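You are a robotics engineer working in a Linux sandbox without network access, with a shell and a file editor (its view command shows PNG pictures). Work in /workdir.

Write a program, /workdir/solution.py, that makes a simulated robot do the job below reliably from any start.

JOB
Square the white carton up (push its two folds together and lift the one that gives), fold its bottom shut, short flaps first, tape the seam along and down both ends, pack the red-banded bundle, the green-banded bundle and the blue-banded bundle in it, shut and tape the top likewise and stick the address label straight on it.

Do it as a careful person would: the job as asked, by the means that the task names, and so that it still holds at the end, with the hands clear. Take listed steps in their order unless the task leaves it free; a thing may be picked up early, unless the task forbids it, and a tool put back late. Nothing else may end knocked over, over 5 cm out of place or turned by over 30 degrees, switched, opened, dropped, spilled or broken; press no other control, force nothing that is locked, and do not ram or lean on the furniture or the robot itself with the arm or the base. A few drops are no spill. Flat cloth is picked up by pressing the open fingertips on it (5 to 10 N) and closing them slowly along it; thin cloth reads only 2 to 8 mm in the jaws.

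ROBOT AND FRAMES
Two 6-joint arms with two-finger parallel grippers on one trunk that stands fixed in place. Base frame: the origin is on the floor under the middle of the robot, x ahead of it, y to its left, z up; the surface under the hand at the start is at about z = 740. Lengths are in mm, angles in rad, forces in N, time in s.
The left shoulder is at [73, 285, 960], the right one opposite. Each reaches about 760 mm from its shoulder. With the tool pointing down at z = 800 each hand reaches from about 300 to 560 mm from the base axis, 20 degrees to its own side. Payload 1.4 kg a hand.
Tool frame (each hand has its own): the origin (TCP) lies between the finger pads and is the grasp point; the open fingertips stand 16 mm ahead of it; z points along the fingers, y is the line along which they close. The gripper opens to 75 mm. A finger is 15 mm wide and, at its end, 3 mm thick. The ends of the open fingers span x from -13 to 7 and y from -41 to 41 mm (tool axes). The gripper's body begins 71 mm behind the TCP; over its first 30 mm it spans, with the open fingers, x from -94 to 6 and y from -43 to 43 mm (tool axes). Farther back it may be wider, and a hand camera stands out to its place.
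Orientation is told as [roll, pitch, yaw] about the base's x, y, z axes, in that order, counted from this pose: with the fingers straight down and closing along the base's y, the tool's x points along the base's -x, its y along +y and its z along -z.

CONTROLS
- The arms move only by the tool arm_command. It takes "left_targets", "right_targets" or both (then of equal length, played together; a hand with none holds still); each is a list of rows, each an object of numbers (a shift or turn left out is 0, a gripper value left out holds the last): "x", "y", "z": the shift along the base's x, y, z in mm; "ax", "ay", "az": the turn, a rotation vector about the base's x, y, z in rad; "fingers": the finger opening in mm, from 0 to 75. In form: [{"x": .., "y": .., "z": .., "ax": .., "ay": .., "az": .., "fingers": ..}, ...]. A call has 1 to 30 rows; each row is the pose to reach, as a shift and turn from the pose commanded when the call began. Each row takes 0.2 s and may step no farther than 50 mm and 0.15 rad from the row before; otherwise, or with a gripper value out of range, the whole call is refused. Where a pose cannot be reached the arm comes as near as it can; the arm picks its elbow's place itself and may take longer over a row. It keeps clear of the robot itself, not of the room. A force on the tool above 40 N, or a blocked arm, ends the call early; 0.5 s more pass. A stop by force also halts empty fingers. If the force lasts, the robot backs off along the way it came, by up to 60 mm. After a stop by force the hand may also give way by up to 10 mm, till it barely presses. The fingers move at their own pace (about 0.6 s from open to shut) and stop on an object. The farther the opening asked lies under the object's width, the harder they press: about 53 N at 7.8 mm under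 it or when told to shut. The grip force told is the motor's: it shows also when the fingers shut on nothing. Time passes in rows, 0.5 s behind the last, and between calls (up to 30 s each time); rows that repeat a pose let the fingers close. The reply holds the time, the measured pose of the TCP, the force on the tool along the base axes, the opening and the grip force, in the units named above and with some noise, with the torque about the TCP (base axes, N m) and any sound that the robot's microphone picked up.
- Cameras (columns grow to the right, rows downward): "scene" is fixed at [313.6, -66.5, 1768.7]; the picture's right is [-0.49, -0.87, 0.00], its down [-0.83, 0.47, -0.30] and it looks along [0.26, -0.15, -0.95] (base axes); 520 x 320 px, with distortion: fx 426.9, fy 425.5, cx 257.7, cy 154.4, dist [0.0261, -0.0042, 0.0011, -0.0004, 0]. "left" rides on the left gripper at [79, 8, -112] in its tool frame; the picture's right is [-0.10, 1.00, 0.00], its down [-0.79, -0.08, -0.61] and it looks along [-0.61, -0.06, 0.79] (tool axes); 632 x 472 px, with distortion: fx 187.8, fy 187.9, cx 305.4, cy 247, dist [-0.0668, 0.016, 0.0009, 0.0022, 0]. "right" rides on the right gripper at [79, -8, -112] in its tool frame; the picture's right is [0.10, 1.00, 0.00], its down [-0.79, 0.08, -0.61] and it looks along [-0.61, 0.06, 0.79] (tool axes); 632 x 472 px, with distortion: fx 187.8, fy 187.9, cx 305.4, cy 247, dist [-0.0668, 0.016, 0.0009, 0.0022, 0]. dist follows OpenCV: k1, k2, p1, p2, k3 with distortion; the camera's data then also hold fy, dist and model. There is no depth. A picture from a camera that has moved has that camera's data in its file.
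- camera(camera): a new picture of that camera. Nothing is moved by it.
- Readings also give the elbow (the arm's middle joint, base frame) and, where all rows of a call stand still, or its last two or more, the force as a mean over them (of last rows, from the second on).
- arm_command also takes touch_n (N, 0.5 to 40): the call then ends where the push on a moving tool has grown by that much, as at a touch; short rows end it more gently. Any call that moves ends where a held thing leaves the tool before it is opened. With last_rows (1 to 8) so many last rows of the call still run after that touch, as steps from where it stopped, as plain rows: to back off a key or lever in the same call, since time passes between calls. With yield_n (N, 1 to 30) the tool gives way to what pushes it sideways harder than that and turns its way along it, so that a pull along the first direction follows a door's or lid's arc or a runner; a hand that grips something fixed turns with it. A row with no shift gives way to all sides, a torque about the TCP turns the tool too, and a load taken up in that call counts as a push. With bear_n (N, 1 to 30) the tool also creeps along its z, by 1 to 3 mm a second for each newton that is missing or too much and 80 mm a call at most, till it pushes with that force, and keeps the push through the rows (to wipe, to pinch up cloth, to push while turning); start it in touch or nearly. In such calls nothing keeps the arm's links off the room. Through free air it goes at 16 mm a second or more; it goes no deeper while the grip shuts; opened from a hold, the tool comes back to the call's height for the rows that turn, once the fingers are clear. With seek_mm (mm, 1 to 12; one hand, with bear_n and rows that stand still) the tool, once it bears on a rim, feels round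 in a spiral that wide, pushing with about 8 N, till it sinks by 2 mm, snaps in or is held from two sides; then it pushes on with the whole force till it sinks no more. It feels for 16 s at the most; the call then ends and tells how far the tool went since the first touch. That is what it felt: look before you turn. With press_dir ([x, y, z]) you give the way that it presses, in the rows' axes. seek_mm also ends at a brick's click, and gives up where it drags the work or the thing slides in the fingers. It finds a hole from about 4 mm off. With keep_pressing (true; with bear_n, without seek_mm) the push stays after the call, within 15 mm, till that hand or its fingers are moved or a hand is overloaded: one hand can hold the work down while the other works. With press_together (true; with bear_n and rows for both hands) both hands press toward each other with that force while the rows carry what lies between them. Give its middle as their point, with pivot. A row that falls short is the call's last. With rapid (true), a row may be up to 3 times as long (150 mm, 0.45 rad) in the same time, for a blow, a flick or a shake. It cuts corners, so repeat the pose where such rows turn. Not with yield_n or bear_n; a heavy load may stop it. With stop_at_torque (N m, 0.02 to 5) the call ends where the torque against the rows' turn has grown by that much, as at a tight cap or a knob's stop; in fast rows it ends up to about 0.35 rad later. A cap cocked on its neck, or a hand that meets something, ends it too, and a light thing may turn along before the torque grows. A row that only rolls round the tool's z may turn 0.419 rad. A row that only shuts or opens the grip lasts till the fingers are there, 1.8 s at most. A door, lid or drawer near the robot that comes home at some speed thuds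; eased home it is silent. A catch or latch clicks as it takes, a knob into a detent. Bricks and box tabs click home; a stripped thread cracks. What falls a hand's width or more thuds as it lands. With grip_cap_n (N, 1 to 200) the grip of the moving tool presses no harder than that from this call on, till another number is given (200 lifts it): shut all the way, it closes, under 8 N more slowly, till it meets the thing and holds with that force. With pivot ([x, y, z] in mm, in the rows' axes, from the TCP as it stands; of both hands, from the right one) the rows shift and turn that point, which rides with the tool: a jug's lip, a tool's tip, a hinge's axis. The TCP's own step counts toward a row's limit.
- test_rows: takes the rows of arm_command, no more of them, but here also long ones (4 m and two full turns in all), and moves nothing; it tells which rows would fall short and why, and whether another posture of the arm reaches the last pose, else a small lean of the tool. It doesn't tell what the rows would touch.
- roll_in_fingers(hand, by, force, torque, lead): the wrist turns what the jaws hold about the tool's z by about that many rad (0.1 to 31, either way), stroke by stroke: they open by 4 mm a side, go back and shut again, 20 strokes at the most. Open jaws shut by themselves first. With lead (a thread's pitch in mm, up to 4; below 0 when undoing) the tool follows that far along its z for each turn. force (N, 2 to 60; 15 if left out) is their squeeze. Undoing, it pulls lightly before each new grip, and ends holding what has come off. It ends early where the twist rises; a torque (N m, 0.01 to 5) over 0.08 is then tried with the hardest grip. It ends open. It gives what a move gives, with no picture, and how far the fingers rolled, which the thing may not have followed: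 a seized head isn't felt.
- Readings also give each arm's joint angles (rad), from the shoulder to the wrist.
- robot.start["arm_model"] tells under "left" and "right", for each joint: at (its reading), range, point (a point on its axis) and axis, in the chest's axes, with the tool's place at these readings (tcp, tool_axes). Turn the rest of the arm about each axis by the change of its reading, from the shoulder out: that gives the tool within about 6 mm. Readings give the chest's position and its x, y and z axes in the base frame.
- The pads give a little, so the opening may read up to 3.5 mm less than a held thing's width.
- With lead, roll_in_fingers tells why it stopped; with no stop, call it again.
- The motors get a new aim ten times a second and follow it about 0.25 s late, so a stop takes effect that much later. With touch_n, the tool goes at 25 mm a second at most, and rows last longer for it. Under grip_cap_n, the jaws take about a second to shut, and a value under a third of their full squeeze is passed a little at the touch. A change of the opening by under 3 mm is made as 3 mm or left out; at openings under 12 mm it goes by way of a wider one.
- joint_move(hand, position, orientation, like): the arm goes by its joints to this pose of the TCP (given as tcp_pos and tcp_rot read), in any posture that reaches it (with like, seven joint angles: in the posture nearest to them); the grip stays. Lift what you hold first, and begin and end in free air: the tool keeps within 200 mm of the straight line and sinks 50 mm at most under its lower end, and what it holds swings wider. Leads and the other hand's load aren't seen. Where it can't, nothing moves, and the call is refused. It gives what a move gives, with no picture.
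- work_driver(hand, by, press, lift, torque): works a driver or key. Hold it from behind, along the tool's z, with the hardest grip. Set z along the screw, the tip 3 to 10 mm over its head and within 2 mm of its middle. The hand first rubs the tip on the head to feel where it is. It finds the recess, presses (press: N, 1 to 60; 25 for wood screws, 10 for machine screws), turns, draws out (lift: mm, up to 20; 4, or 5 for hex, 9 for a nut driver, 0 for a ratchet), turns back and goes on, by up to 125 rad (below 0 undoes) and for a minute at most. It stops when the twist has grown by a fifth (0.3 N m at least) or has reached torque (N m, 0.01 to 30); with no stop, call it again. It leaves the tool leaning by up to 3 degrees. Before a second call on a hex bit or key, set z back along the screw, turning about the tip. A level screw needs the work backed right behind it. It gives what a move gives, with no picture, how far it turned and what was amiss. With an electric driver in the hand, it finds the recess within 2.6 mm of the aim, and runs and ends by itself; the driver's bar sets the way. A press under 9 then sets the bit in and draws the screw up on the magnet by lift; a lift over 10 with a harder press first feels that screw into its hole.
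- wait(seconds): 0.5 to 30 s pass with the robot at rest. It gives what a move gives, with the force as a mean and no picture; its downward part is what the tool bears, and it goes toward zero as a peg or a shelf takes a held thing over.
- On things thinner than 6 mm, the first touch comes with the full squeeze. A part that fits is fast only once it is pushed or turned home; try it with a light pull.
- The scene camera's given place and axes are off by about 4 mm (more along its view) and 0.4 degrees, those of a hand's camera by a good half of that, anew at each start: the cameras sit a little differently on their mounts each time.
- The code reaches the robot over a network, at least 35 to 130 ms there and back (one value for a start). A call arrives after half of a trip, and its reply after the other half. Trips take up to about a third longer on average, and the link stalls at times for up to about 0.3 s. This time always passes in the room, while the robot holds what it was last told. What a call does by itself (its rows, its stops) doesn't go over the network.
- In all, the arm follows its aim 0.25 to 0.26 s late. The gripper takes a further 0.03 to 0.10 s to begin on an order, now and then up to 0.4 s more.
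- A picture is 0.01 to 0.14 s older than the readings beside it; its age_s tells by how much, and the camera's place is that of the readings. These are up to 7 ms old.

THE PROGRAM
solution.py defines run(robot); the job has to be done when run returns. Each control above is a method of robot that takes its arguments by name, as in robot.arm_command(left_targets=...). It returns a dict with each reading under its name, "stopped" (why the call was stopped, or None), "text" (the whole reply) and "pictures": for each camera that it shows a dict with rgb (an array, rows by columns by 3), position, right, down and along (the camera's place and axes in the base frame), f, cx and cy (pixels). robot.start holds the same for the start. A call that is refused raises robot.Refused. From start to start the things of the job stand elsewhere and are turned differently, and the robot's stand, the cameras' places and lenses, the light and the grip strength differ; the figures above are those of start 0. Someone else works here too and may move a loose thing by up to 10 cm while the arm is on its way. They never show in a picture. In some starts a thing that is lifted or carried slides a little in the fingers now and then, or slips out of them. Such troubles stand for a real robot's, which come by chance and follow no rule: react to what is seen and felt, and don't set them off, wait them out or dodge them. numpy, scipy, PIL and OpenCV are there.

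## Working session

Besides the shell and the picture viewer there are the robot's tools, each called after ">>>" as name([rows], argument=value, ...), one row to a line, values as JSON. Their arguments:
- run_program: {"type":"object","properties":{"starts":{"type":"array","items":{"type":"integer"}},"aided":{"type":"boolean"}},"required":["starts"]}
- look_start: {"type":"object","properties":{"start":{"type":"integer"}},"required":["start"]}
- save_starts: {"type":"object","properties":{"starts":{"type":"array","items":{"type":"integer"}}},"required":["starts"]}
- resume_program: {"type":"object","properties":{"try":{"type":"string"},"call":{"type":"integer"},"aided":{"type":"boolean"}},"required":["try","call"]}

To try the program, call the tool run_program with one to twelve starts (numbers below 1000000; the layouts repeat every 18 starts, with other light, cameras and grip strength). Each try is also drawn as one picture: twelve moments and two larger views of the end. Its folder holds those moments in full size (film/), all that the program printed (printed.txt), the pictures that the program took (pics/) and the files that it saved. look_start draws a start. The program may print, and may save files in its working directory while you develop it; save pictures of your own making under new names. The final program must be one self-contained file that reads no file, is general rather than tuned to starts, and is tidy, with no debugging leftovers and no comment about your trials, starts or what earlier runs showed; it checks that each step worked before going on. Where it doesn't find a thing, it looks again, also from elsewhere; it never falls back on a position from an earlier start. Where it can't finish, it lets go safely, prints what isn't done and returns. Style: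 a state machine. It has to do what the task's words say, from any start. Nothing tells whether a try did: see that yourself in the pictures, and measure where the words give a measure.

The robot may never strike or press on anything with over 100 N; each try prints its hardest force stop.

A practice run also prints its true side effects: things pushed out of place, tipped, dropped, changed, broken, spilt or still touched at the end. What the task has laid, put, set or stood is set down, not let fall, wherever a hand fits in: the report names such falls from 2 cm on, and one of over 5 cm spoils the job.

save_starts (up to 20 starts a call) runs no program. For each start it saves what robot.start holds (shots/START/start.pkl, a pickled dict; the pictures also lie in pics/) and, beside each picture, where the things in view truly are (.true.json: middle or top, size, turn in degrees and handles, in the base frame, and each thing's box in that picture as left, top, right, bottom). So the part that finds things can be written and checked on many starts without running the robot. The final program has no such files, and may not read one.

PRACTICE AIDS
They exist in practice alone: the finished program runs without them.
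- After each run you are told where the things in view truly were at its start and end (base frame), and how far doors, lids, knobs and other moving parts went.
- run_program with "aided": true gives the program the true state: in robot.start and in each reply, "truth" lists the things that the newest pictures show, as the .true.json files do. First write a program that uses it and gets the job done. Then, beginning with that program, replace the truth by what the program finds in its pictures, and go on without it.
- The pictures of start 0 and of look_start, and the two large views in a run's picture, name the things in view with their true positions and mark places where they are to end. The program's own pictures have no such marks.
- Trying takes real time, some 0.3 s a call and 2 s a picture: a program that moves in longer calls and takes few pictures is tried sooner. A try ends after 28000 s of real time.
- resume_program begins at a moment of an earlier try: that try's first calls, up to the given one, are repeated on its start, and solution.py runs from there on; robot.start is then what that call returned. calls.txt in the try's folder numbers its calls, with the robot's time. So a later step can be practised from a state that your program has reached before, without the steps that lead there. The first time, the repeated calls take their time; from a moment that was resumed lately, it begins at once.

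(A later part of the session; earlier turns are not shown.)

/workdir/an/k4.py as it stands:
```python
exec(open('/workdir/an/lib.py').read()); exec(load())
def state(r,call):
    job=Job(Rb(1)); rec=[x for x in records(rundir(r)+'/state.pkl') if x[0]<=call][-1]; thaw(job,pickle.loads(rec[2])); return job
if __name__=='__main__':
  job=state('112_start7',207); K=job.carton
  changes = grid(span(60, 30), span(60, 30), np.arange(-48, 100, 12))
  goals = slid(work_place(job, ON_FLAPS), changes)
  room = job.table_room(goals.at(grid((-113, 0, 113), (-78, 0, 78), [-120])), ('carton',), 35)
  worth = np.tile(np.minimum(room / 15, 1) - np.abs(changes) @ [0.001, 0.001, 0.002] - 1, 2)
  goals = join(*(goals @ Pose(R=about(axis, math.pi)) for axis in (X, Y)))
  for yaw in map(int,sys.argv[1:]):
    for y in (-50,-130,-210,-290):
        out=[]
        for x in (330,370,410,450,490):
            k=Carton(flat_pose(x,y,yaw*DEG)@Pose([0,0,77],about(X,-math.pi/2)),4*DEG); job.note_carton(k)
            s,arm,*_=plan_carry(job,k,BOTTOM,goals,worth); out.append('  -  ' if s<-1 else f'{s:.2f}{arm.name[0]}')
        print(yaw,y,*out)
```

```bash
cd /workdir && cat src/d_carton.py src/j_stand.py
```

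```text
# ---------------------------------------------------------------- the carton

HALF = np.array([110.0, 75.0, 50.5])    # inner half sizes; x along the seam, z toward the top flaps
BOARD, FLAP = 3.0, 77.0
SIDES = {'left': -X, 'right': X, 'front': -Y, 'back': Y}
SHORT, LONG = ('left', 'right'), ('front', 'back')
TOP, BOTTOM = 1, -1
ON_FLAPS, ON_BOTTOM = TABLE + HALF[2] + FLAP, TABLE + HALF[2] + BOARD    # the height of its middle as it stands


def half_width(side):
    return HALF[1] if side in SHORT else HALF[0]


def cut_edges(width):
    """The three cut edges of both faces of a flap, and the far side of the brown strip on its free edge."""
    rows = []
    for z, face in ((BOARD, Z), (0, -Z)):
        rows += edge((-width, FLAP, z), (width, FLAP, z), Y, face, spacing=7)
        rows += edge((-width, FLAP, z), (width, FLAP, z), -face, Y, face, spacing=10)
        for s in (1, -1):
            rows += edge((s * width, 0, z), (s * width, FLAP, z), s * X, face, spacing=7)
    return Outline(whiteness, rows)


CUT_EDGES = {side: cut_edges(half_width(side) - 2.4) for side in SIDES}
CREASES = {(side, s): Outline(whiteness, edge((-half_width(side), s, BOARD), (half_width(side), s, BOARD), s * Y,
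                                              spacing=7)) for side in SIDES for s in (1, -1)}
CORNERS = {(side, s): Outline(whiteness, edge((s * (half_width(side) + 1), -48, BOARD),
                                              (s * (half_width(side) + 1), 48, BOARD), s * X, spacing=7))
           for side in SIDES for s in (1, -1)}


class Carton:
    """The opened carton: its pose, how far it is out of square, and how far each flap is folded in."""

    def __init__(self, pose, skew=0.0, angles=None):
        self.pose, self.skew = pose, skew
        self.angles = {(side, end): 0.0 for side in SIDES for end in (TOP, BOTTOM)} | (angles or {})

    @property
    def taped(self):
        return self.angles['front', BOTTOM] > 1

    @property
    def closing(self):
        """Whether a long flap at the top has been folded over the short ones."""
        return max(self.angles[side, TOP] for side in LONG) > 20 * DEG

    @property
    def lid(self):
        """The frame in the middle of the opening at its top, under the long flaps when they are shut."""
        return self.pose @ Pose(HALF[2] * Z)

    def at(self, pose):
        return Carton(pose, self.skew, self.angles)

    def folded(self, angles):
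        return Carton(self.pose, self.skew, self.angles | angles)

    def righted(self):
        """The standing carton with its sides and ends renamed, so that its top is up and its left is to the left."""
        carton = self
        for axis, wrong in ((X, self.pose.R[2, 2] < 0), (Z, self.pose.R[1, 0] > 0)):
            if wrong:
                R = about(axis, math.pi)
                names = {side: max(SIDES, key=lambda other: SIDES[other] @ R @ SIDES[side]) for side in SIDES}
                angles = {(names[side], end * round(R[2, 2])): angle for (side, end), angle in carton.angles.items()}
                carton = Carton(carton.pose @ Pose(R=R), carton.skew * R[2, 2], angles)
        return carton

    def wall(self, side, end=TOP):
        """The frame in the middle of a wall's inner face: y toward one end, z outward."""
        n, leaning = SIDES[side], about(Z, self.skew) @ SIDES[side]
        middle, out = (n * HALF[0], leaning) if side in SHORT else (leaning * HALF[1], n)
        return self.pose @ Pose(middle, axes(out, y=end * Z))

    def flap(self, side, end, angle=None):
        """The frame in the middle of a flap's crease: y toward its free edge, z out of its outer face."""
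        angle = self.angles[side, end] if angle is None else angle
        return self.wall(side, end) @ Pose([0, 46.5 if side in SHORT else 50.5, 0], about(X, -angle))

    def blocks(self):
        parts = {}
        for side in SIDES:
            width = half_width(side)
            parts[f'carton {side} wall'] = block(self.wall(side), (-width, -50.5, 0), (width, 50.5, BOARD))
            for end in (TOP, BOTTOM):
                parts[f'carton {side} flap {end}'] = block(self.flap(side, end), (3 - width, 0, 0),
                                                           (width - 3, FLAP, BOARD))
        return parts

    def balls(self):
        spots = [part.pose.at(grid(span(part.half[0] - 4, 40), span(part.half[1] - 4, 40), [0]))
                 for part in self.blocks().values()]
        return np.insert(np.vstack(spots), 3, 5, 1)

    def outline(self, without=()):
        """The edges at which the white board may stand out from what lies behind it."""
        walls, parts = {side: self.wall(side) for side in SIDES}, []
        for side, wall in walls.items():
            for s in (1, -1):
                neighbour = max(walls.values(), key=lambda other: s * other.R[:, 2] @ wall.R[:, 0])
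                parts.append(CORNERS[side, s].at(wall).beside(neighbour.R[:, 2]))
            for end in (end for end in (TOP, BOTTOM) if (side, end) not in without):
                flap, cut = self.flap(side, end), CUT_EDGES[side]
                shut = sum(self.angles[other, end] > 85 * DEG for other in LONG)
                if shut and (side in SHORT or end == BOTTOM):
                    cut = cut[:0]
                elif shut == 2:
                    cut = cut[cut.points[:, 1] < FLAP - 1]
                parts += [cut.at(flap), CREASES[side, -1].at(flap).beside(wall.R[:, 2]),
                          CREASES[side, 1].at(self.flap(side, end, 0)).beside(flap.R[:, 2])]
        return Outline(whiteness, np.vstack([part.rows for part in parts]))


def flap_angle(shot, carton, side, angles):
    """The one of some angles at which the edges of a top flap show best; the nearer to its last, the better."""
    walls, edges = [part for name, part in carton.blocks().items() if f'{side} flap {TOP}' not in name], CUT_EDGES[side]
    flaps = carton.flap(side, TOP, angles)
    inner, outer = (shot.colour_at(whiteness, flaps.at(edges.points + gap * edges.out), walls) for gap in (-2.5, 2.5))
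    shown = edges.faces(flaps.inverse().at(shot.camera().p))
    scores = np.nansum(np.clip(inner - outer, -0.4, 0.7) * shown, -1)
    return angles[(scores - 3 * np.abs(angles - carton.angles[side, TOP])).argmax()]


def fit_carton(shots, carton, loose, rise=0.01, blocks=()):
    def model(x):
        angles = {(side, TOP): carton.angles[side, TOP] + change * DEG for side, change in zip(SIDES, x[5:])}
        return Carton(slid(carton.pose, x[:3]) + x[3] * Z, carton.skew + x[4] * DEG, carton.angles | angles)

    spread = [8, 8, 3, rise, 0.01 if carton.taped else 1.5]
    spread += [4 if side in loose else 0.7 if carton.angles[side, TOP] < 85 * DEG else 0.01 for side in SIDES]
    x, doubt, part = fit(shots, lambda x: model(x).outline(), spread, (*carton.blocks().values(), *blocks), (5, 3, 2, 2))
    return model(x), part * (doubt[:3].max() < 1.5 + rise / 3)


def locate_carton(shot, carton, reach, loose, rise=0.01, blocks=()):
    """Seeks the carton near where it was; loose gives the range of angles of those top flaps that have moved.

    Gives the carton and how much of it was found, 0 if too little.
    """
    found = []
    for skew in carton.skew + span(0 if max(carton.angles.values()) > 0.5 or reach < 35 else 12, 4) * DEG:
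        firm = Carton(Pose(), skew, carton.angles).outline([(side, TOP) for side in loose])
        points, eye = carton.pose.at(firm.points), shot.camera().p
        firm = firm[~np.any([part.hides(eye, points) for part in (*carton.blocks().values(), *blocks)], 0)]
        pose = search([shot], firm, carton.pose, reach, reach / 4, min(reach / 3, 10), 12 / reach ** 2)
        guess = Carton(pose, skew, carton.angles)
        found.append(fit_carton([shot], guess, loose, rise, blocks))
        for side, ends in loose.items():
            guess = guess.folded({(side, TOP): flap_angle(shot, guess, side, np.arange(*ends, 1.5) * DEG)})
            if abs(guess.angles[side, TOP] - carton.angles[side, TOP]) > 3 * DEG:
                found.append(fit_carton([shot], guess, loose, rise, blocks))
    return max(found, key=lambda one: one[1])


# ---------------------------------------------------------------- standing the carton up

def carton_corners(carton):
    return np.vstack([carton.flap(side, end).at(grid((-half_width(side), half_width(side)), (0, FLAP), [0]))
                      for side, end in carton.angles])


def sight_carton(job, shot, reach, loose=(), rise=0.01, guesses=({},)):
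    """The carton as it shows in a picture, or None. Guesses hold angles of its flaps, the likeliest first."""
    others = [thing for name, thing in job.things.items() if not name.startswith(('carton', 'wall'))]
    fits = [locate_carton(shot, job.carton.folded(angles), reach, dict(loose), rise, others) for angles in guesses]
    found, part = max(fits, key=lambda one: one[1] + 0.08 * (one is fits[0]))
    if part < 0.38:
        return None
    job.note_carton(found.at(found.pose + (job.carton.pose.p - found.pose.p) * Z))
    return found


def find_carton(job, loose=(), guesses=({},)):
    """Looks for the carton from one place above it after another, till two pictures agree."""
    seen, reach = {}, 45
    for number in range(6):
        corners = carton_corners(job.carton)
        corners = corners[corners[:, 2] > corners[:, 2].max() - 85]
        shot = job.look_from(job.right, corners, (210, 340), 0.65, number > 0)
        found = sight_carton(job, shot, reach, loose, guesses=guesses)
        for earlier, other in seen.items() if found else ():
            if norm(carton_corners(found) - carton_corners(other)).max() < 14:
                both = (fit_carton([earlier, shot], one, loose) for one in (found, other))
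                job.note_carton(max(both, key=lambda one: one[1])[0])
                return job.carton
        seen, reach = (seen | {shot: found}, 45) if found else (seen, 130)
    raise Failed('the carton is not to be seen')


def glance(job, arm):
    """The carton as an arm sees it from where it stands, so that the arm's errors there drop out."""
    return sight_carton(job, job.shot(arm), 30, rise=4) or job.carton


def hover(job, arm, pose, fingers, eye=None):
    """Brings a hand to a pose that is given by a function of the carton, and gives the carton as seen then."""
    job.travel(arm, pose(job.carton), fingers)
    carton = glance(job, eye or arm)
    job.move(arm, pose(carton))
    job.settle(arm, 1.5)
    return carton


def hand_room(carton, poses, opening, ignore=()):
    """How far the hand keeps from the carton at each of the tool poses."""
    balls = hand_balls(opening)
    centres = poses.at(balls[:, :3])
    return np.min([(part.distance(centres) - balls[:, 3]).min(-1) for name, part in carton.blocks().items()
                   if not name.startswith(ignore)], 0)


def pinches(carton, end):
    """Tool poses, in the carton's frame, that take one of the flaps at one of its ends by the free edge."""
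    turns = np.concatenate([about(Z, span(72, 8) * DEG) @ axes(-Y, y=s * Z) for s in (1, -1)])
    return join(*(carton.at(Pose()).flap(side, end) @ placed([x, FLAP - 10, BOARD / 2], turns, [-3, 0, 4])
                  for side in SIDES for x in span(half_width(side) - 21, 18)))


def plan_carry(job, carton, end, goals, worth):
    """The score, the arm, the pinch at one end and the goal that serve best to carry the carton."""
    grips, options = pinches(carton, end), []
    room = np.minimum(hand_room(carton.at(Pose()), grips, 24) / 10, 1 - 0.2 * (np.abs(grips.p[:, 0]) > 95))
    grips, room = grips[room > 0.25], room[room > 0.25]
    for arm in job.arms:
        ease = dict(opening=24, touching=True, ignore=('arm', 'carton'))
        first = np.min([room] + [job.rate(arm, carton.pose @ grips @ Pose(-back * Z), **ease) for back in (0, 40)], 0)
        among = np.argsort(-first)[:120]
        ends = goals[:, None] @ grips[among]
        last = np.minimum(np.minimum(arm.reach(ends)[1], arm.reach(ends + 40 * Z)[1]) / 0.25, 1)
        score = np.minimum(last, first[among])
        score = np.where(score > 0.25, score + 0.2 * (last + first[among]) + worth[:, None], -9)
        i, j = np.unravel_index(np.argsort(-score, axis=None)[:80], score.shape)
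        score = np.where(job.rate(arm, ends[i, j], **ease) > 0.4, score[i, j], -9)
        options.append((score.max(), arm, grips[among[j[score.argmax()]]], goals[i[score.argmax()]]))
    return max(options, key=lambda option: option[0])


def carry_carton(job, arm, grip, goal):
    """Takes the carton by a flap and stands it at a goal."""
    back = Pose(-40 * Z)
    job.rest(job.other(arm))
    pose = hover(job, arm, lambda seen: seen.pose @ grip @ back, 30).pose @ grip
    job.move(arm, pose, speed=50)
    job.settle(arm, 2.5, 1)
    job.trace('at the flap')
    if not 1 < job.grip(arm, 0) < 5:
        job.move(arm, pose @ back, 30)
        raise Failed("the carton's flap was not gripped")
    job.take(arm, 'carton', grip, job.carton.at(Pose()).balls(), 0.9)
    job.shift(arm, 30 * Z, speed=60)
    job.trace('lifted')
    set_carton_down(job, arm, goal)


def set_carton_down(job, arm, goal):
    pose = goal @ arm.grasp
    job.travel(arm, pose + 30 * Z, pace=0.7)
    job.settle(arm, 3, 1)
    job.trace('carried')
    job.move(arm, pose, speed=40)
    job.move(arm, pose, push=-1.5 * Z, speed=40)
    job.trace('down')
    job.grip(arm, 30)
    job.note_carton(job.carton.at(goal).righted())
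    job.move(arm, pose @ Pose(-40 * Z), speed=60)
    job.trace('let go')


def plan_swivel(job, goal):
    """The score of turning the lying carton clockwise to a goal, and the poses of both tools.

    One hand pushes on the edge of its near upper flap, the other on the far one.
    """
    own, options = job.carton.at(Pose()), []
    path = stack([job.carton.pose.toward(goal, part) for part in np.linspace(0, 1, 5)])
    room = job.table_room(path[1:].at(own.balls()[:, :3]), ('carton',), 140).min()
    slants = grid(span(20, 10), span(40, 10), (0, 180))
    turns = about(X, slants[:, 0] * DEG) @ about(Y, slants[:, 1] * DEG) @ about(Z, slants[:, 2] * DEG) @ READ_UPRIGHT
    for arm, end in ((job.left, BOTTOM), (job.right, TOP)):
        flap = own.flap('front', end)
        pushes = flap @ placed([-70 * arm.side * flap.R[0, 0], FLAP + 9, 0], turns, -6 * Z)
        away = Pose(flap.R @ [0, 15, 0]) @ pushes
        poses = join(path[:1, None] @ away + 45 * Z, path[:1, None] @ away, path[:, None] @ pushes,
                     path[-1:, None] @ away, path[-1:, None] @ away + 45 * Z)
        score = job.rate(arm, poses, opening=0, ignore=('arm', 'carton')).min(0) - np.abs(slants) @ [0.008, 0.004, 0]
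        options.append([(score[k], poses[:, k], arm.balls(arm.reach(poses[::2, k])[0], 0)) for k in np.argsort(-score)[:12]])
    pairs = []
    for (first, left, (ours, radii)), (second, right, (theirs, _)) in product(*options):
        between = min(apart((one, radii), (other, radii)) for one, other in zip(ours, theirs))
        pairs.append((min(first, second, room / 25, 0.2 + between / 30), {job.left: left, job.right: right}))
    return max(pairs, key=lambda pair: pair[0])


def swivel(job, goal, tools):
    job.rest(job.right)
    for arm in job.arms:
        job.travel(arm, tools[arm][0], 0)
    job.follow({arm: [Step(pose) for pose in tools[arm][1:]] for arm in job.arms}, 60)
    job.note_carton(job.carton.at(goal))
    job.trace('swivelled')


def stand_up(job):
    """Stands the carton on its top flaps; first it is turned, if no hand gets at a bottom flap."""
    job.rest(job.left)
    carton = find_carton(job)
    if abs(carton.skew) > 25 * DEG:
        raise Failed('the carton has not stayed open')
    changes = grid(span(60, 30), span(60, 30), np.arange(-48, 100, 12))
    goals = slid(work_place(job, ON_FLAPS), changes)
    room = job.table_room(goals.at(grid((-113, 0, 113), (-78, 0, 78), [-120])), ('carton',), 35)
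    worth = np.tile(np.minimum(room / 15, 1) - np.abs(changes) @ [0.001, 0.001, 0.002] - 1, 2)
    goals = join(*(goals @ Pose(R=about(axis, math.pi)) for axis in (X, Y)))
    score, *plan = plan_carry(job, carton, BOTTOM, goals, worth)
    options = []
    for angle, drift in grid((25, 35, 45, 55), (-1, 0, 1)) if score < 0.8 else ():
        goal = slid(carton.pose, (0, 0, -angle)) + about(Z, -angle / 2 * DEG) @ carton.pose.R[:, 2] * angle * drift
        ease, tools = plan_swivel(job, goal)
        if ease > 0.2:
            later = plan_carry(job, carton.at(slid(goal, (-12, 0, 6))), BOTTOM, goals, worth)[0]
            options.append((min(later, 0.4 + ease) - angle / 200, goal, tools))
    best = max(options, key=lambda option: option[0], default=(-9,))
    job.trace('stand', round(score, 2), round(best[0], 2))
    if max(score, best[0]) < -1:
        raise Failed('the carton cannot be stood up')
    if best[0] > score + 0.2:
        swivel(job, *best[1:])
        return stand_up
    carry_carton(job, *plan)
    return line_up


def line_up(job):
    """Sets the standing carton where both hands can work at its top."""
    job.rest(job.left)
    carton = find_carton(job)
    work = work_place(job, carton.pose.p[2])
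    here, there = work_scores(job, stack([carton.pose, work]))
    job.trace('line up', round(here, 2), round(there, 2), work.p, round(yaw_of(work) / DEG))
    if here > min(0.5, 0.7 * there) or np.max(np.divide(carton.pose.gap(work), (11, 4 * DEG))) < 1:
        return pack if carton.taped and len(job.packed) < len(BANDS) else fold_short
    if carton.closing:
        score, *plan = plan_slide(job, work)
    else:
        score, *plan = plan_carry(job, carton, TOP, stack([work, slid(work, (0, 0, 180))]), np.zeros(2))
    if score < 0:
        raise Failed('the carton cannot be set in place')
    (carry_between if carton.closing else carry_carton)(job, *plan)
    return line_up
```

```bash
cd /workdir && for r in 112 113 111; do echo == $r; awk '/-> square_up/{p=1} /-> stand_up/{p=0} p' runs/117_start$r/printed.txt | sed 's/  */ /g' | cut -c1-150 | tail -16; done
```

```text
== 112
 [132] 18 12 | [ 372. -256. 750.] yaw -108 [-0. -1. -0.] th 5 L0 R-0 F0 B0 | l-0,-0,0 r-1,4,-3
 [133] 18 24 | [ 372. -255. 757.] yaw -108 [-0. -1. -0.] th 10 L0 R-0 F0 B0 | l-0,-0,0 r-3,1,-5
 [134] 25 10 0 | [ 374. -251. 772.] yaw -108 [-0. -1. 0.] th 22 L0 R-0 F0 B0 | l-0,0,-0 r3,6,-2
 [135] 35 6 0 | [ 376. -247. 782.] yaw -108 [-0. -1. 0.] th 30 L0 R-0 F0 B0 | l1,-0,-0 r6,9,-0
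 [136] 50 4 0 | [ 379. -236. 797.] yaw -108 [-0. -1. 0.01] th 45 L0 R-0 F0 B0 | l1,-1,-0 r9,7,1
 [137] 70 4 0 | [ 388. -209. 815.] yaw -108 [-0.01 -1. 0. ] th 71 L0 R-0 F0 B0 | l1,-1,-0 r-1,-3,2
 [138] 90 3 2 | [ 395. -184. 820.] yaw -108 [-0.01 -1. 0.01] th 92 L0 R-0 F0 B0 | l1,-1,0 r-3,-4,2
 [139] 95 1 5.5 | [ 397. -178. 820.] yaw -108 [-0.01 -1. 0.01] th 96 L0 R-0 F0 B0 | l0,-0,0 r-0,-3,1
 [142] 105 7 | [ 405. -142. 817.] yaw -104 [-0. -1. 0.] th 79 L0 R-0 F0 B0 | l3,-0,2 r14,19,0
 [143] 115 6 | [416. -95. 809.] yaw -100 [ 0. -1. 0.] th 61 L0 R-0 F0 B0 | l3,-0,2 r15,22,-4
 [144] 127 4.5 | [422. -61. 808.] yaw -99 [-0. -1. 0.] th 58 L0 R-0 F0 B0 | l3,-0,2 r14,18,-3
 [145] 140 4 | [425. -35. 806.] yaw -98 [ 0. -1. 0.] th 56 L0 R-0 F0 B0 | l3,-0,2 r12,18,-4
 [146] 140 4 | [425. -35. 806.] yaw -98 [ 0. -1. 0.] th 56 L0 R-0 F0 B0 | l3,-0,2 r12,18,-4
 [147] 125 2 | [425. -46. 798.] yaw -97 [-0. -1. -0.] th 46 L0 R-0 F0 B0 | l3,-0,2 r7,15,-2
 [148] 108 1 | [425. -46. 797.] yaw -97 [-0. -1. -0.] th 46 L0 R-0 F0 B0 | l3,-0,2 r5,10,-1
 [149] 97 0 | [425. -47. 797.] yaw -97 [-0. -1. -0.] th 46 L0 R-0 F0 B0 | l3,-0,2 r2,6,0
== 113
 [135] 18 12 | [ 343. -104. 751.] yaw -95 [-0. -1. -0.] th 6 L0 R-0 F0 B0 | l-0,-0,-0 r-2,2,-2
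 [136] 18 24 | [ 344. -103. 758.] yaw -95 [-0. -1. -0.] th 11 L0 R-0 F0 B0 | l-0,-0,-0 r-3,0,-4
 [137] 25 10 0 | [343. -99. 772.] yaw -95 [-0. -1. -0.] th 22 L0 R-0 F0 B0 | l-0,0,0 r3,6,-1
 [138] 35 6 0 | [345. -93. 783.] yaw -95 [-0. -1. -0.] th 32 L0 R-0 F0 B0 | l0,0,0 r3,6,-1
 [139] 50 4 0 | [346. -80. 799.] yaw -95 [-0. -1. 0.] th 48 L0 R-0 F0 B0 | l0,0,0 r5,4,-0
 [140] 70 4 0 | [348. -54. 815.] yaw -95 [-0.01 -1. 0. ] th 71 L0 R-0 F0 B0 | l1,0,1 r-2,-2,-0
 [141] 90 3 2 | [350. -28. 820.] yaw -95 [-0.01 -1. -0. ] th 92 L0 R-0 F0 B0 | l1,-0,1 r-2,-2,-2
 [142] 95 1 5.5 | [351. -23. 819.] yaw -95 [-0.01 -1. 0. ] th 96 L0 R-0 F0 B0 | l0,0,1 r-0,-3,-2
 [145] 105 7 | [353. -3. 816.] yaw -95 [-0. -1. 0.] th 105 L0 R-0 F0 B0 | l2,0,2 r6,9,1
 [146] 115 6 | [348. 59. 809.] yaw -89 [ 0. -1. -0.] th 60 L0 R-0 F0 B0 | l2,0,2 r17,25,-7
 [147] 127 4.5 | [345. 92. 808.] yaw -87 [-0. -1. 0.] th 59 L0 R-0 F0 B0 | l2,0,2 r14,19,-7
 [148] 140 4 | [340. 110. 808.] yaw -83 [ 0.06 -1. 0.04] th 57 L0 R-0 F0 B0 | l3,1,2 r11,17,-7
 [149] 140 4 | [340. 110. 808.] yaw -83 [ 0.06 -1. 0.04] th 57 L0 R-0 F0 B0 | l3,1,2 r12,17,-7
 [150] 125 2 | [341. 105. 805.] yaw -83 [ 0.05 -1. 0.04] th 53 L0 R-0 F0 B0 | l3,0,2 r5,12,-2
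 [151] 108 1 | [345. 95. 799.] yaw -83 [-0. -1. -0.] th 47 L0 R-0 F0 B0 | l3,0,2 r0,5,0
 [152] 97 0 | [345. 95. 798.] yaw -83 [-0. -1. 0.] th 47 L0 R-0 F0 B0 | l3,0,2 r-1,1,1
== 111
 [132] 18 12 | [ 373. -248. 752.] yaw -111 [-0. -1. -0.] th 7 L0 R-0 F0 B0 | l-0,-0,1 r-1,-0,-6
 [133] 18 24 | [ 373. -247. 760.] yaw -111 [-0. -1. -0.] th 12 L0 R-0 F0 B0 | l-0,-0,1 r-4,-4,-6
 [134] 25 10 0 | [ 374. -242. 774.] yaw -111 [-0. -1. -0.] th 24 L0 R-0 F0 B0 | l-0,-0,-1 r0,1,-4
 [135] 35 6 0 | [ 376. -237. 784.] yaw -111 [-0. -1. 0.] th 32 L0 R-0 F0 B0 | l0,-1,-1 r3,4,-2
 [136] 50 4 0 | [ 381. -225. 799.] yaw -111 [-0. -1. 0.] th 48 L0 R-0 F0 B0 | l0,-0,-1 r4,2,-1
 [137] 70 4 0 | [ 390. -201. 815.] yaw -111 [-0.01 -1. 0. ] th 71 L0 R-0 F0 B0 | l-0,-1,-1 r-3,-3,-2
 [138] 90 3 2 | [ 399. -177. 820.] yaw -111 [-0.01 -1. 0. ] th 92 L0 R-0 F0 B0 | l-0,-1,-2 r-3,-4,-1
 [139] 95 1 5.5 | [ 402. -171. 819.] yaw -111 [-0.01 -1. -0. ] th 97 L0 R-0 F0 B0 | l-1,-1,-1 r-1,-3,-1
 [142] 105 7 | [ 407. -157. 815.] yaw -111 [-0. -1. -0.] th 108 L0 R-0 F0 B0 | l2,-0,-1 r1,3,-1
 [143] 115 6 | [ 412. -145. 810.] yaw -111 [-0. -1. 0.] th 118 L0 R-0 F0 B0 | l2,-0,-1 r5,8,-1
 [144] 127 4.5 | [ 416. -130. 801.] yaw -111 [ 0. -1. 0.] th 130 L0 R-0 F0 B0 | l2,-0,-1 r10,11,-1
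 [145] 140 4 | [ 428. -104. 796.] yaw -109 [ 0. -1. 0.] th 135 L0 R-0 F0 B0 | l2,-0,-1 r5,4,6
 [146] 140 4 | [ 428. -104. 796.] yaw -108 [ 0. -1. 0.] th 135 L0 R-0 F0 B0 | l2,-0,-1 r5,4,6
 [147] 125 2 | [ 424. -117. 807.] yaw -109 [ 0. -1. -0.] th 122 L0 R-0 F0 B0 | l2,-0,-1 r5,11,-1
 [148] 108 1 | [ 416. -140. 817.] yaw -108 [-0. -1. 0.] th 101 L0 R-0 F0 B0 | l1,-0,-1 r3,6,-3
 [149] 97 0 | [ 411. -156. 819.] yaw -109 [-0. -1. 0.] th 89 L0 R-0 F0 B0 | l1,-0,-1 r1,2,-2
```

```bash
cd /workdir && cat an/n4.py; cat src/dbg.py | sed -n 1,157p | cut -c1-200 | grep -n "def trace" -A16; python3 an/n4.py 117_start113 140 149 right; python3 an/n4.py 117_start111 137 146 right;  python3 an/n4.py 117_start112 137 143 right
```

```text
__name__='x'; exec(open('/workdir/an/k4.py').read())
r,a,b,h=sys.argv[1],int(sys.argv[2]),int(sys.argv[3]),sys.argv[4]; name=sys.argv[5] if len(sys.argv)>5 else '@'
job=state(r,a); L=records(rundir(r)+'/log.pkl'); arm=getattr(job,h)
for k in range(a,b+1):
    _note(job,L[k]); P=arm.true_pose(arm.q+arm.sag(arm.q))
    print(k,f"t{L[k].get('t',0):.1f}",'tip',np.round(P.at(TIP)),'z',np.round(P.R[:,2],2),'q',np.round(arm.q,2),'F',np.round(arm.force),'o%.0f'%arm.opening,*[f"{np.round(t['centre'])}{t.get('yaw',0):.0f}" for t in L[k].get('truth') or [] if name+'-' in t['name']])
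129:def traced(name, text):
130-    f = globals()[name]
131-    def g(*a, **k):
132-        r = f(*a, **k); print('  ', name, text(r, *a, **k)); return r
133-    g.__name__ = name; globals()[name] = g
134-def bundle_off(c, P): return 'None' if not P else off(P, true_pose_of(c + '-banded bundle'), 180) if c + '-banded bundle' in TRUTH else '?'
135-if DRY:
136-    def locate_bundle(shots, colour, pose, reach, **k): return pose
137-    def locate(shots, outline, pose, *a, **k): return pose, 1.0
138-    def locate_carton(shot, carton, *a, **k): return carton, 1.0
139-    def locate_held(shot, outline, hold, doubt, arm=None): return hold + 0
140-    def locate_label(shots, pose, reach): return pose
141-    def fit_carton(shot, carton, *a, **k): return carton, 1.0
142:def trace(self, *tag):
143-    K = true_box(now(self)); R = (K or Carton(Pose())).pose.R
144-    print(f"   [{self.calls}]", *tag, '|', box_text(K), '|', *[a.name[0] + ','.join(f'{v:.0f}' for v in lag(a) @ R) for a in self.arms], *label_text(now(self), K))
145-def label_text(T, K):
146-    t = T.get('address label')
147-    if not t or not K or norm((np.array(t['centre']) - K.pose.p)[:2]) > 110: return []
148-    return ['| label', np.round(K.lid.local(t['centre'])), round((t['yaw'] - yaw_of(K.pose) / DEG) % 180 - 90), t.get('tilt')]
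149-Job.trace = trace
150-def run(robot):
151-    job = resumed(robot)
152-    try: main(job)
153-    except Halt: pass
154-    finally: dump(job, 'end'); print('end', job.calls); print(' ' * 2500)
155-if DRY:
156-    _tp = Arm.true_pose
157-    Arm.true_pose = lambda self, bent=None, errors=None: self.aim.pose if bent is None and self.aim else _tp(self, bent, errors)
140 t283.4 tip [ 336. -195.  882.] z [ 0.05  0.57 -0.82] q [-0.15  0.15  2.26  0.79  0.92  1.56] F [ 1. -4.  2.] o64
141 t285.4 tip [ 340. -144.  891.] z [ 0.05  0.57 -0.82] q [0.05 0.1  2.27 0.69 0.93 1.8 ] F [ 3. -3.  3.] o64
142 t286.6 tip [ 341. -134.  890.] z [ 0.05  0.56 -0.83] q [0.09 0.1  2.27 0.66 0.95 1.86] F [ 0. -2.  7.] o64
143 t287.6 tip [ 341. -134.  890.] z [ 0.05  0.56 -0.83] q [0.09 0.11 2.27 0.66 0.95 1.85] F [ 0. -1.  7.] o64
144 t290.7 tip [ 341. -134.  890.] z [ 0.05  0.56 -0.83] q [0.09 0.1  2.27 0.66 0.95 1.86] F [ 0. -0.  7.] o64
145 t291.9 tip [ 347. -112.  876.] z [ 0.07  0.51 -0.85] q [0.19 0.14 2.26 0.56 1.02 1.86] F [-0. -1.  2.] o64
146 t293.1 tip [342. -95. 854.] z [ 0.04  0.46 -0.89] q [0.28 0.21 2.25 0.52 1.08 1.86] F [ 1. -0. -0.] o64
147 t294.5 tip [346. -63. 845.] z [ 0.05  0.48 -0.88] q [0.36 0.28 2.21 0.43 1.08 1.85] F [ 3. -0.  0.] o64
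148 t295.9 tip [350. -33. 827.] z [ 0.05  0.49 -0.87] q [0.44 0.38 2.17 0.32 1.09 1.81] F [-2. -2.  1.] o64
149 t296.7 tip [350. -33. 827.] z [ 0.05  0.49 -0.87] q [0.44 0.38 2.17 0.32 1.09 1.81] F [-0. -1.  1.] o64
137 t276.2 tip [ 314. -329.  881.] z [ 0.2   0.55 -0.81] q [-0.68  0.18  2.22  0.89  0.96  1.19] F [-0. -4.  4.] o64
138 t278.2 tip [ 334. -282.  890.] z [ 0.21  0.54 -0.82] q [-0.48  0.08  2.28  0.79  0.94  1.43] F [ 1. -3.  5.] o64
139 t279.2 tip [ 337. -272.  888.] z [ 0.2   0.53 -0.82] q [-0.43  0.07  2.3   0.75  0.95  1.5 ] F [-0. -2.  7.] o64
140 t280.4 tip [ 337. -272.  888.] z [ 0.2   0.53 -0.82] q [-0.43  0.07  2.3   0.75  0.95  1.5 ] F [ 0. -0.  7.] o64
141 t284.4 tip [ 337. -272.  888.] z [ 0.2   0.53 -0.82] q [-0.43  0.07  2.3   0.75  0.95  1.5 ] F [ 0. -1.  6.] o64
142 t285.7 tip [ 348. -247.  880.] z [ 0.2   0.51 -0.84] q [-0.31  0.07  2.31  0.64  0.97  1.52] F [ 1. -2.  5.] o64
143 t287.1 tip [ 356. -226.  869.] z [ 0.19  0.49 -0.85] q [-0.2   0.1   2.32  0.54  1.01  1.55] F [-1.  1.  4.] o64
144 t288.4 tip [ 365. -201.  852.] z [ 0.19  0.48 -0.86] q [-0.1   0.16  2.33  0.42  1.03  1.56] F [-3.  1.  2.] o64
145 t289.8 tip [ 383. -173.  839.] z [ 0.23  0.49 -0.84] q [-0.01  0.24  2.31  0.26  1.04  1.56] F [-2. -1.  4.] o64
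146 t290.6 tip [ 383. -173.  839.] z [ 0.22  0.49 -0.84] q [-0.01  0.24  2.31  0.26  1.03  1.56] F [-2. -2.  4.] o64
137 t276.9 tip [ 339. -341.  881.] z [ 0.18  0.56 -0.81] q [-0.65  0.29  2.09  0.99  0.98  1.21] F [ 0. -6.  5.] o64
138 t279.0 tip [ 355. -291.  890.] z [ 0.18  0.56 -0.81] q [-0.47  0.2   2.17  0.89  0.95  1.42] F [ 1. -3.  2.] o64
139 t280.5 tip [ 358. -282.  888.] z [ 0.18  0.54 -0.82] q [-0.43  0.17  2.19  0.85  0.96  1.49] F [-2.  1.  9.] o64
140 t281.5 tip [ 358. -281.  888.] z [ 0.18  0.55 -0.82] q [-0.43  0.18  2.19  0.85  0.96  1.49] F [-0.  0.  7.] o64
141 t285.1 tip [ 358. -281.  888.] z [ 0.18  0.55 -0.82] q [-0.43  0.18  2.19  0.85  0.96  1.49] F [-1. -0.  8.] o64
142 t286.3 tip [ 363. -267.  866.] z [ 0.15  0.46 -0.87] q [-0.32  0.19  2.21  0.74  1.06  1.49] F [-3.  0.  2.] o64
143 t287.5 tip [ 368. -241.  855.] z [ 0.14  0.45 -0.88] q [-0.22  0.21  2.23  0.65  1.08  1.51] F [1. 0. 1.] o64
```

```bash
cd /workdir && awk '/-> square_up/{p=1} /-> stand_up/{p=0} p' runs/116_start111/printed.txt | sed 's/  */ /g' | cut -c1-150 | sed -n 14,30p;  for r in 114 115 116 117 118 121 122 124; do echo == $r; awk '/-> square_up/{p=1} /-> stand_up/{p=0} p' runs/117_start$r/printed.txt | sed 's/  */ /g; s/\[[-0-9. ]*\] th/th/; s/L-*0 R-*0 F-*0 B-*0//' | cut -c1-150 | tail -9 | head -5; done; ls old; grep -n "square_up" -A45 runs/116_start111/solution.py 2>/dev/null | grep -n "roof" | head
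```

```text
 [137] 50 4 0 | [ 378. -227. 799.] yaw -111 [-0. -1. -0.] th 48 L0 R-0 F0 B0 | l0,0,-1 r4,2,-0
 [138] 70 4 0 | [ 387. -203. 815.] yaw -111 [-0.01 -1. -0. ] th 72 L0 R-0 F0 B0 | l0,0,-1 r-2,-4,-0
 [139] 88 3 2 | [ 396. -182. 820.] yaw -111 [-0.01 -1. -0. ] th 90 L0 R-0 F0 B0 | l-0,-0,-1 r-2,-3,1
 [140] 90 1.5 5 | [ 396. -180. 820.] yaw -111 [-0.01 -1. -0. ] th 91 L0 R-0 F0 B0 | l-0,0,-2 r1,-3,0
 [141] roof 0.6 [ 0.76 0.08 -0.64] | [ 396. -180. 819.] yaw -111 [-0. -1. 0.] th 90 L0 R-0 F0 B0 | l2,14,-5 r1,-3,1
 [144] taken over | [ 376. -234. 793.] yaw -111 [-0. -1. 0.] th 41 L0 R-0 F0 B0 | l-14,32,-13 r2,2,-0
 [145] 105 6 | [ 377. -218. 787.] yaw -111 [-0. -1. 0.] th 35 L0 R-0 F0 B0 | l-19,51,-18 r3,2,0
 [146] 120 5 | [ 377. -218. 787.] yaw -111 [-0. -1. 0.] th 35 L0 R-0 F0 B0 | l-15,40,-16 r3,2,0
 [147] 137 5 | [ 377. -218. 787.] yaw -111 [-0. -1. 0.] th 35 L0 R-0 F0 B0 | l-15,38,-17 r3,2,0
 [148] 137 5 | [ 377. -218. 787.] yaw -111 [-0. -1. 0.] th 35 L0 R-0 F0 B0 | l-14,38,-17 r3,2,0
 [149] 137 5 | [ 377. -218. 787.] yaw -111 [-0. -1. 0.] th 35 L0 R-0 F0 B0 | l-14,38,-17 r3,2,0
 [150] 120 2 | [ 377. -218. 787.] yaw -111 [-0. -1. 0.] th 35 L0 R-0 F0 B0 | l-6,17,-7 r3,2,0
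 [151] 100 1 | [ 377. -218. 787.] yaw -111 [-0. -1. 0.] th 35 L0 R-0 F0 B0 | l-2,6,-2 r3,2,0
 [152] 88 0 | [ 377. -218. 787.] yaw -111 [-0. -1. 0.] th 35 L0 R-0 F0 B0 | l0,-3,0 r3,2,0
== 114
 [144] 95 1 5.5 | [ 360. -126. 820.] yaw -103 th 96  | l-1,-0,1 r0,-1,3
 [147] 105 7 | [ 363. -111. 816.] yaw -102 th 106  | l2,2,2 r2,4,4
 [148] 115 6 | [366. -98. 810.] yaw -103 th 118  | l2,2,2 r5,9,3
 [149] 127 4.5 | [367. -78. 803.] yaw -102 th 128  | l1,2,2 r7,9,2
 [150] 140 4 | [373. -54. 797.] yaw -100 th 135  | l2,2,2 r5,4,7
== 115
 [156] 95 1 5.5 | [419. -44. 820.] yaw -105 th 96  | l0,0,0 r1,-3,0
 [159] 105 7 | [422. -28. 816.] yaw -104 th 107  | l1,-2,2 r3,4,1
 [160] 115 6 | [426. -13. 811.] yaw -104 th 116  | l1,-1,2 r15,22,-4
 [161] 127 4.5 | [430. 15. 806.] yaw -103 th 123  | l1,-1,2 r14,19,-3
 [162] 140 4 | [433. 39. 797.] yaw -102 th 134  | l1,-1,2 r12,16,-2
== 116
 [153] 95 1 5.5 | [ 371. -115. 820.] yaw -107 th 96  | l-0,-0,1 r-1,-3,1
 [156] 105 7 | [376. -99. 815.] yaw -107 th 107  | l1,2,-1 r-1,3,1
 [157] 115 6 | [380. -86. 810.] yaw -107 th 118  | l1,2,-1 r3,9,2
 [158] 127 4.5 | [382. -71. 801.] yaw -107 th 130  | l1,2,-1 r8,12,0
 [159] 140 4 | [389. -43. 796.] yaw -104 th 135  | l1,2,-1 r4,4,4
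== 117
 [167] 95 1 5.5 | [ 398. -107. 820.] yaw -108 th 96  | l0,-0,-0 r0,-1,-1
 [170] 105 7 | [403. -92. 815.] yaw -107 th 106  | l1,1,2 r3,4,-1
 [171] 115 6 | [407. -79. 810.] yaw -107 th 118  | l1,1,2 r5,9,-1
 [172] 127 4.5 | [410. -66. 801.] yaw -107 th 130  | l1,1,2 r10,13,-1
 [173] 140 4 | [421. -38. 797.] yaw -105 th 135  | l1,1,2 r5,4,6
== 118
 [157] 95 1 5.5 | [ 422. -154. 820.] yaw -109 th 95  | l-1,0,-1 r2,-2,-2
 [160] 105 7 | [ 428. -139. 816.] yaw -109 th 107  | l1,-3,2 r3,3,-1
 [161] 115 6 | [ 431. -126. 810.] yaw -109 th 118  | l1,-3,2 r6,9,-2
 [162] 127 4.5 | [ 436. -113. 801.] yaw -109 th 130  | l1,-3,2 r11,13,-1
 [163] 140 4 | [443. -87. 797.] yaw -107 th 135  | l1,-3,2 r8,4,2
== 121
 [142] 95 1 5.5 | [ 371. -122. 820.] yaw -106 th 97  | l-0,-0,-2 r-2,-4,-1
 [145] 105 7 | [ 375. -108. 815.] yaw -106 th 107  | l0,2,2 r2,3,-0
 [146] 115 6 | [378. -95. 809.] yaw -106 th 118  | l0,2,2 r5,7,0
 [147] 127 4.5 | [381. -81. 800.] yaw -106 th 131  | l0,2,2 r9,12,1
 [148] 140 4 | [389. -52. 796.] yaw -103 th 135  | l0,2,2 r4,2,5
== 122
 [151] 95 1 5.5 | [ 361. -120. 819.] yaw -103 th 97  | l-0,-0,1 r-2,-3,-0
 [154] 105 7 | [ 364. -105. 815.] yaw -103 th 108  | l1,2,1 r2,2,0
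 [155] 115 6 | [367. -93. 810.] yaw -103 th 118  | l1,2,1 r5,8,-0
 [156] 127 4.5 | [369. -78. 800.] yaw -103 th 131  | l1,2,1 r8,13,-0
 [157] 140 4 | [378. -49. 797.] yaw -101 th 135  | l1,2,1 r4,3,7
== 124
 [138] 95 1 5.5 | [ 387. -155. 820.] yaw -108 th 97  | l-0,1,1 r-1,-2,-1
 [141] 105 7 | [ 391. -141. 815.] yaw -108 th 108  | l2,-1,1 r3,4,0
 [142] 115 6 | [ 395. -128. 809.] yaw -108 th 119  | l2,-0,1 r7,9,0
 [143] 127 4.5 | [ 399. -115. 801.] yaw -108 th 130  | l2,-0,1 r12,13,-0
 [144] 140 4 | [410. -87. 797.] yaw -105 th 135  | l2,-0,1 r6,4,7
e
e6.py
e7.py
e8.py
e9.py
src_077
x
x_label.py
48:1843-    shift = flat.R @ (roof_spot(137) - roof_spot(90))
49:1844-    ease, tool = plan_draw(job, left, ('carton',), [flat.at(roof_spot(90))], shift)
50:1845-    job.trace('roof', round(ease, 2), np.round(tool.R[:, 2] @ flat.R, 2))
```

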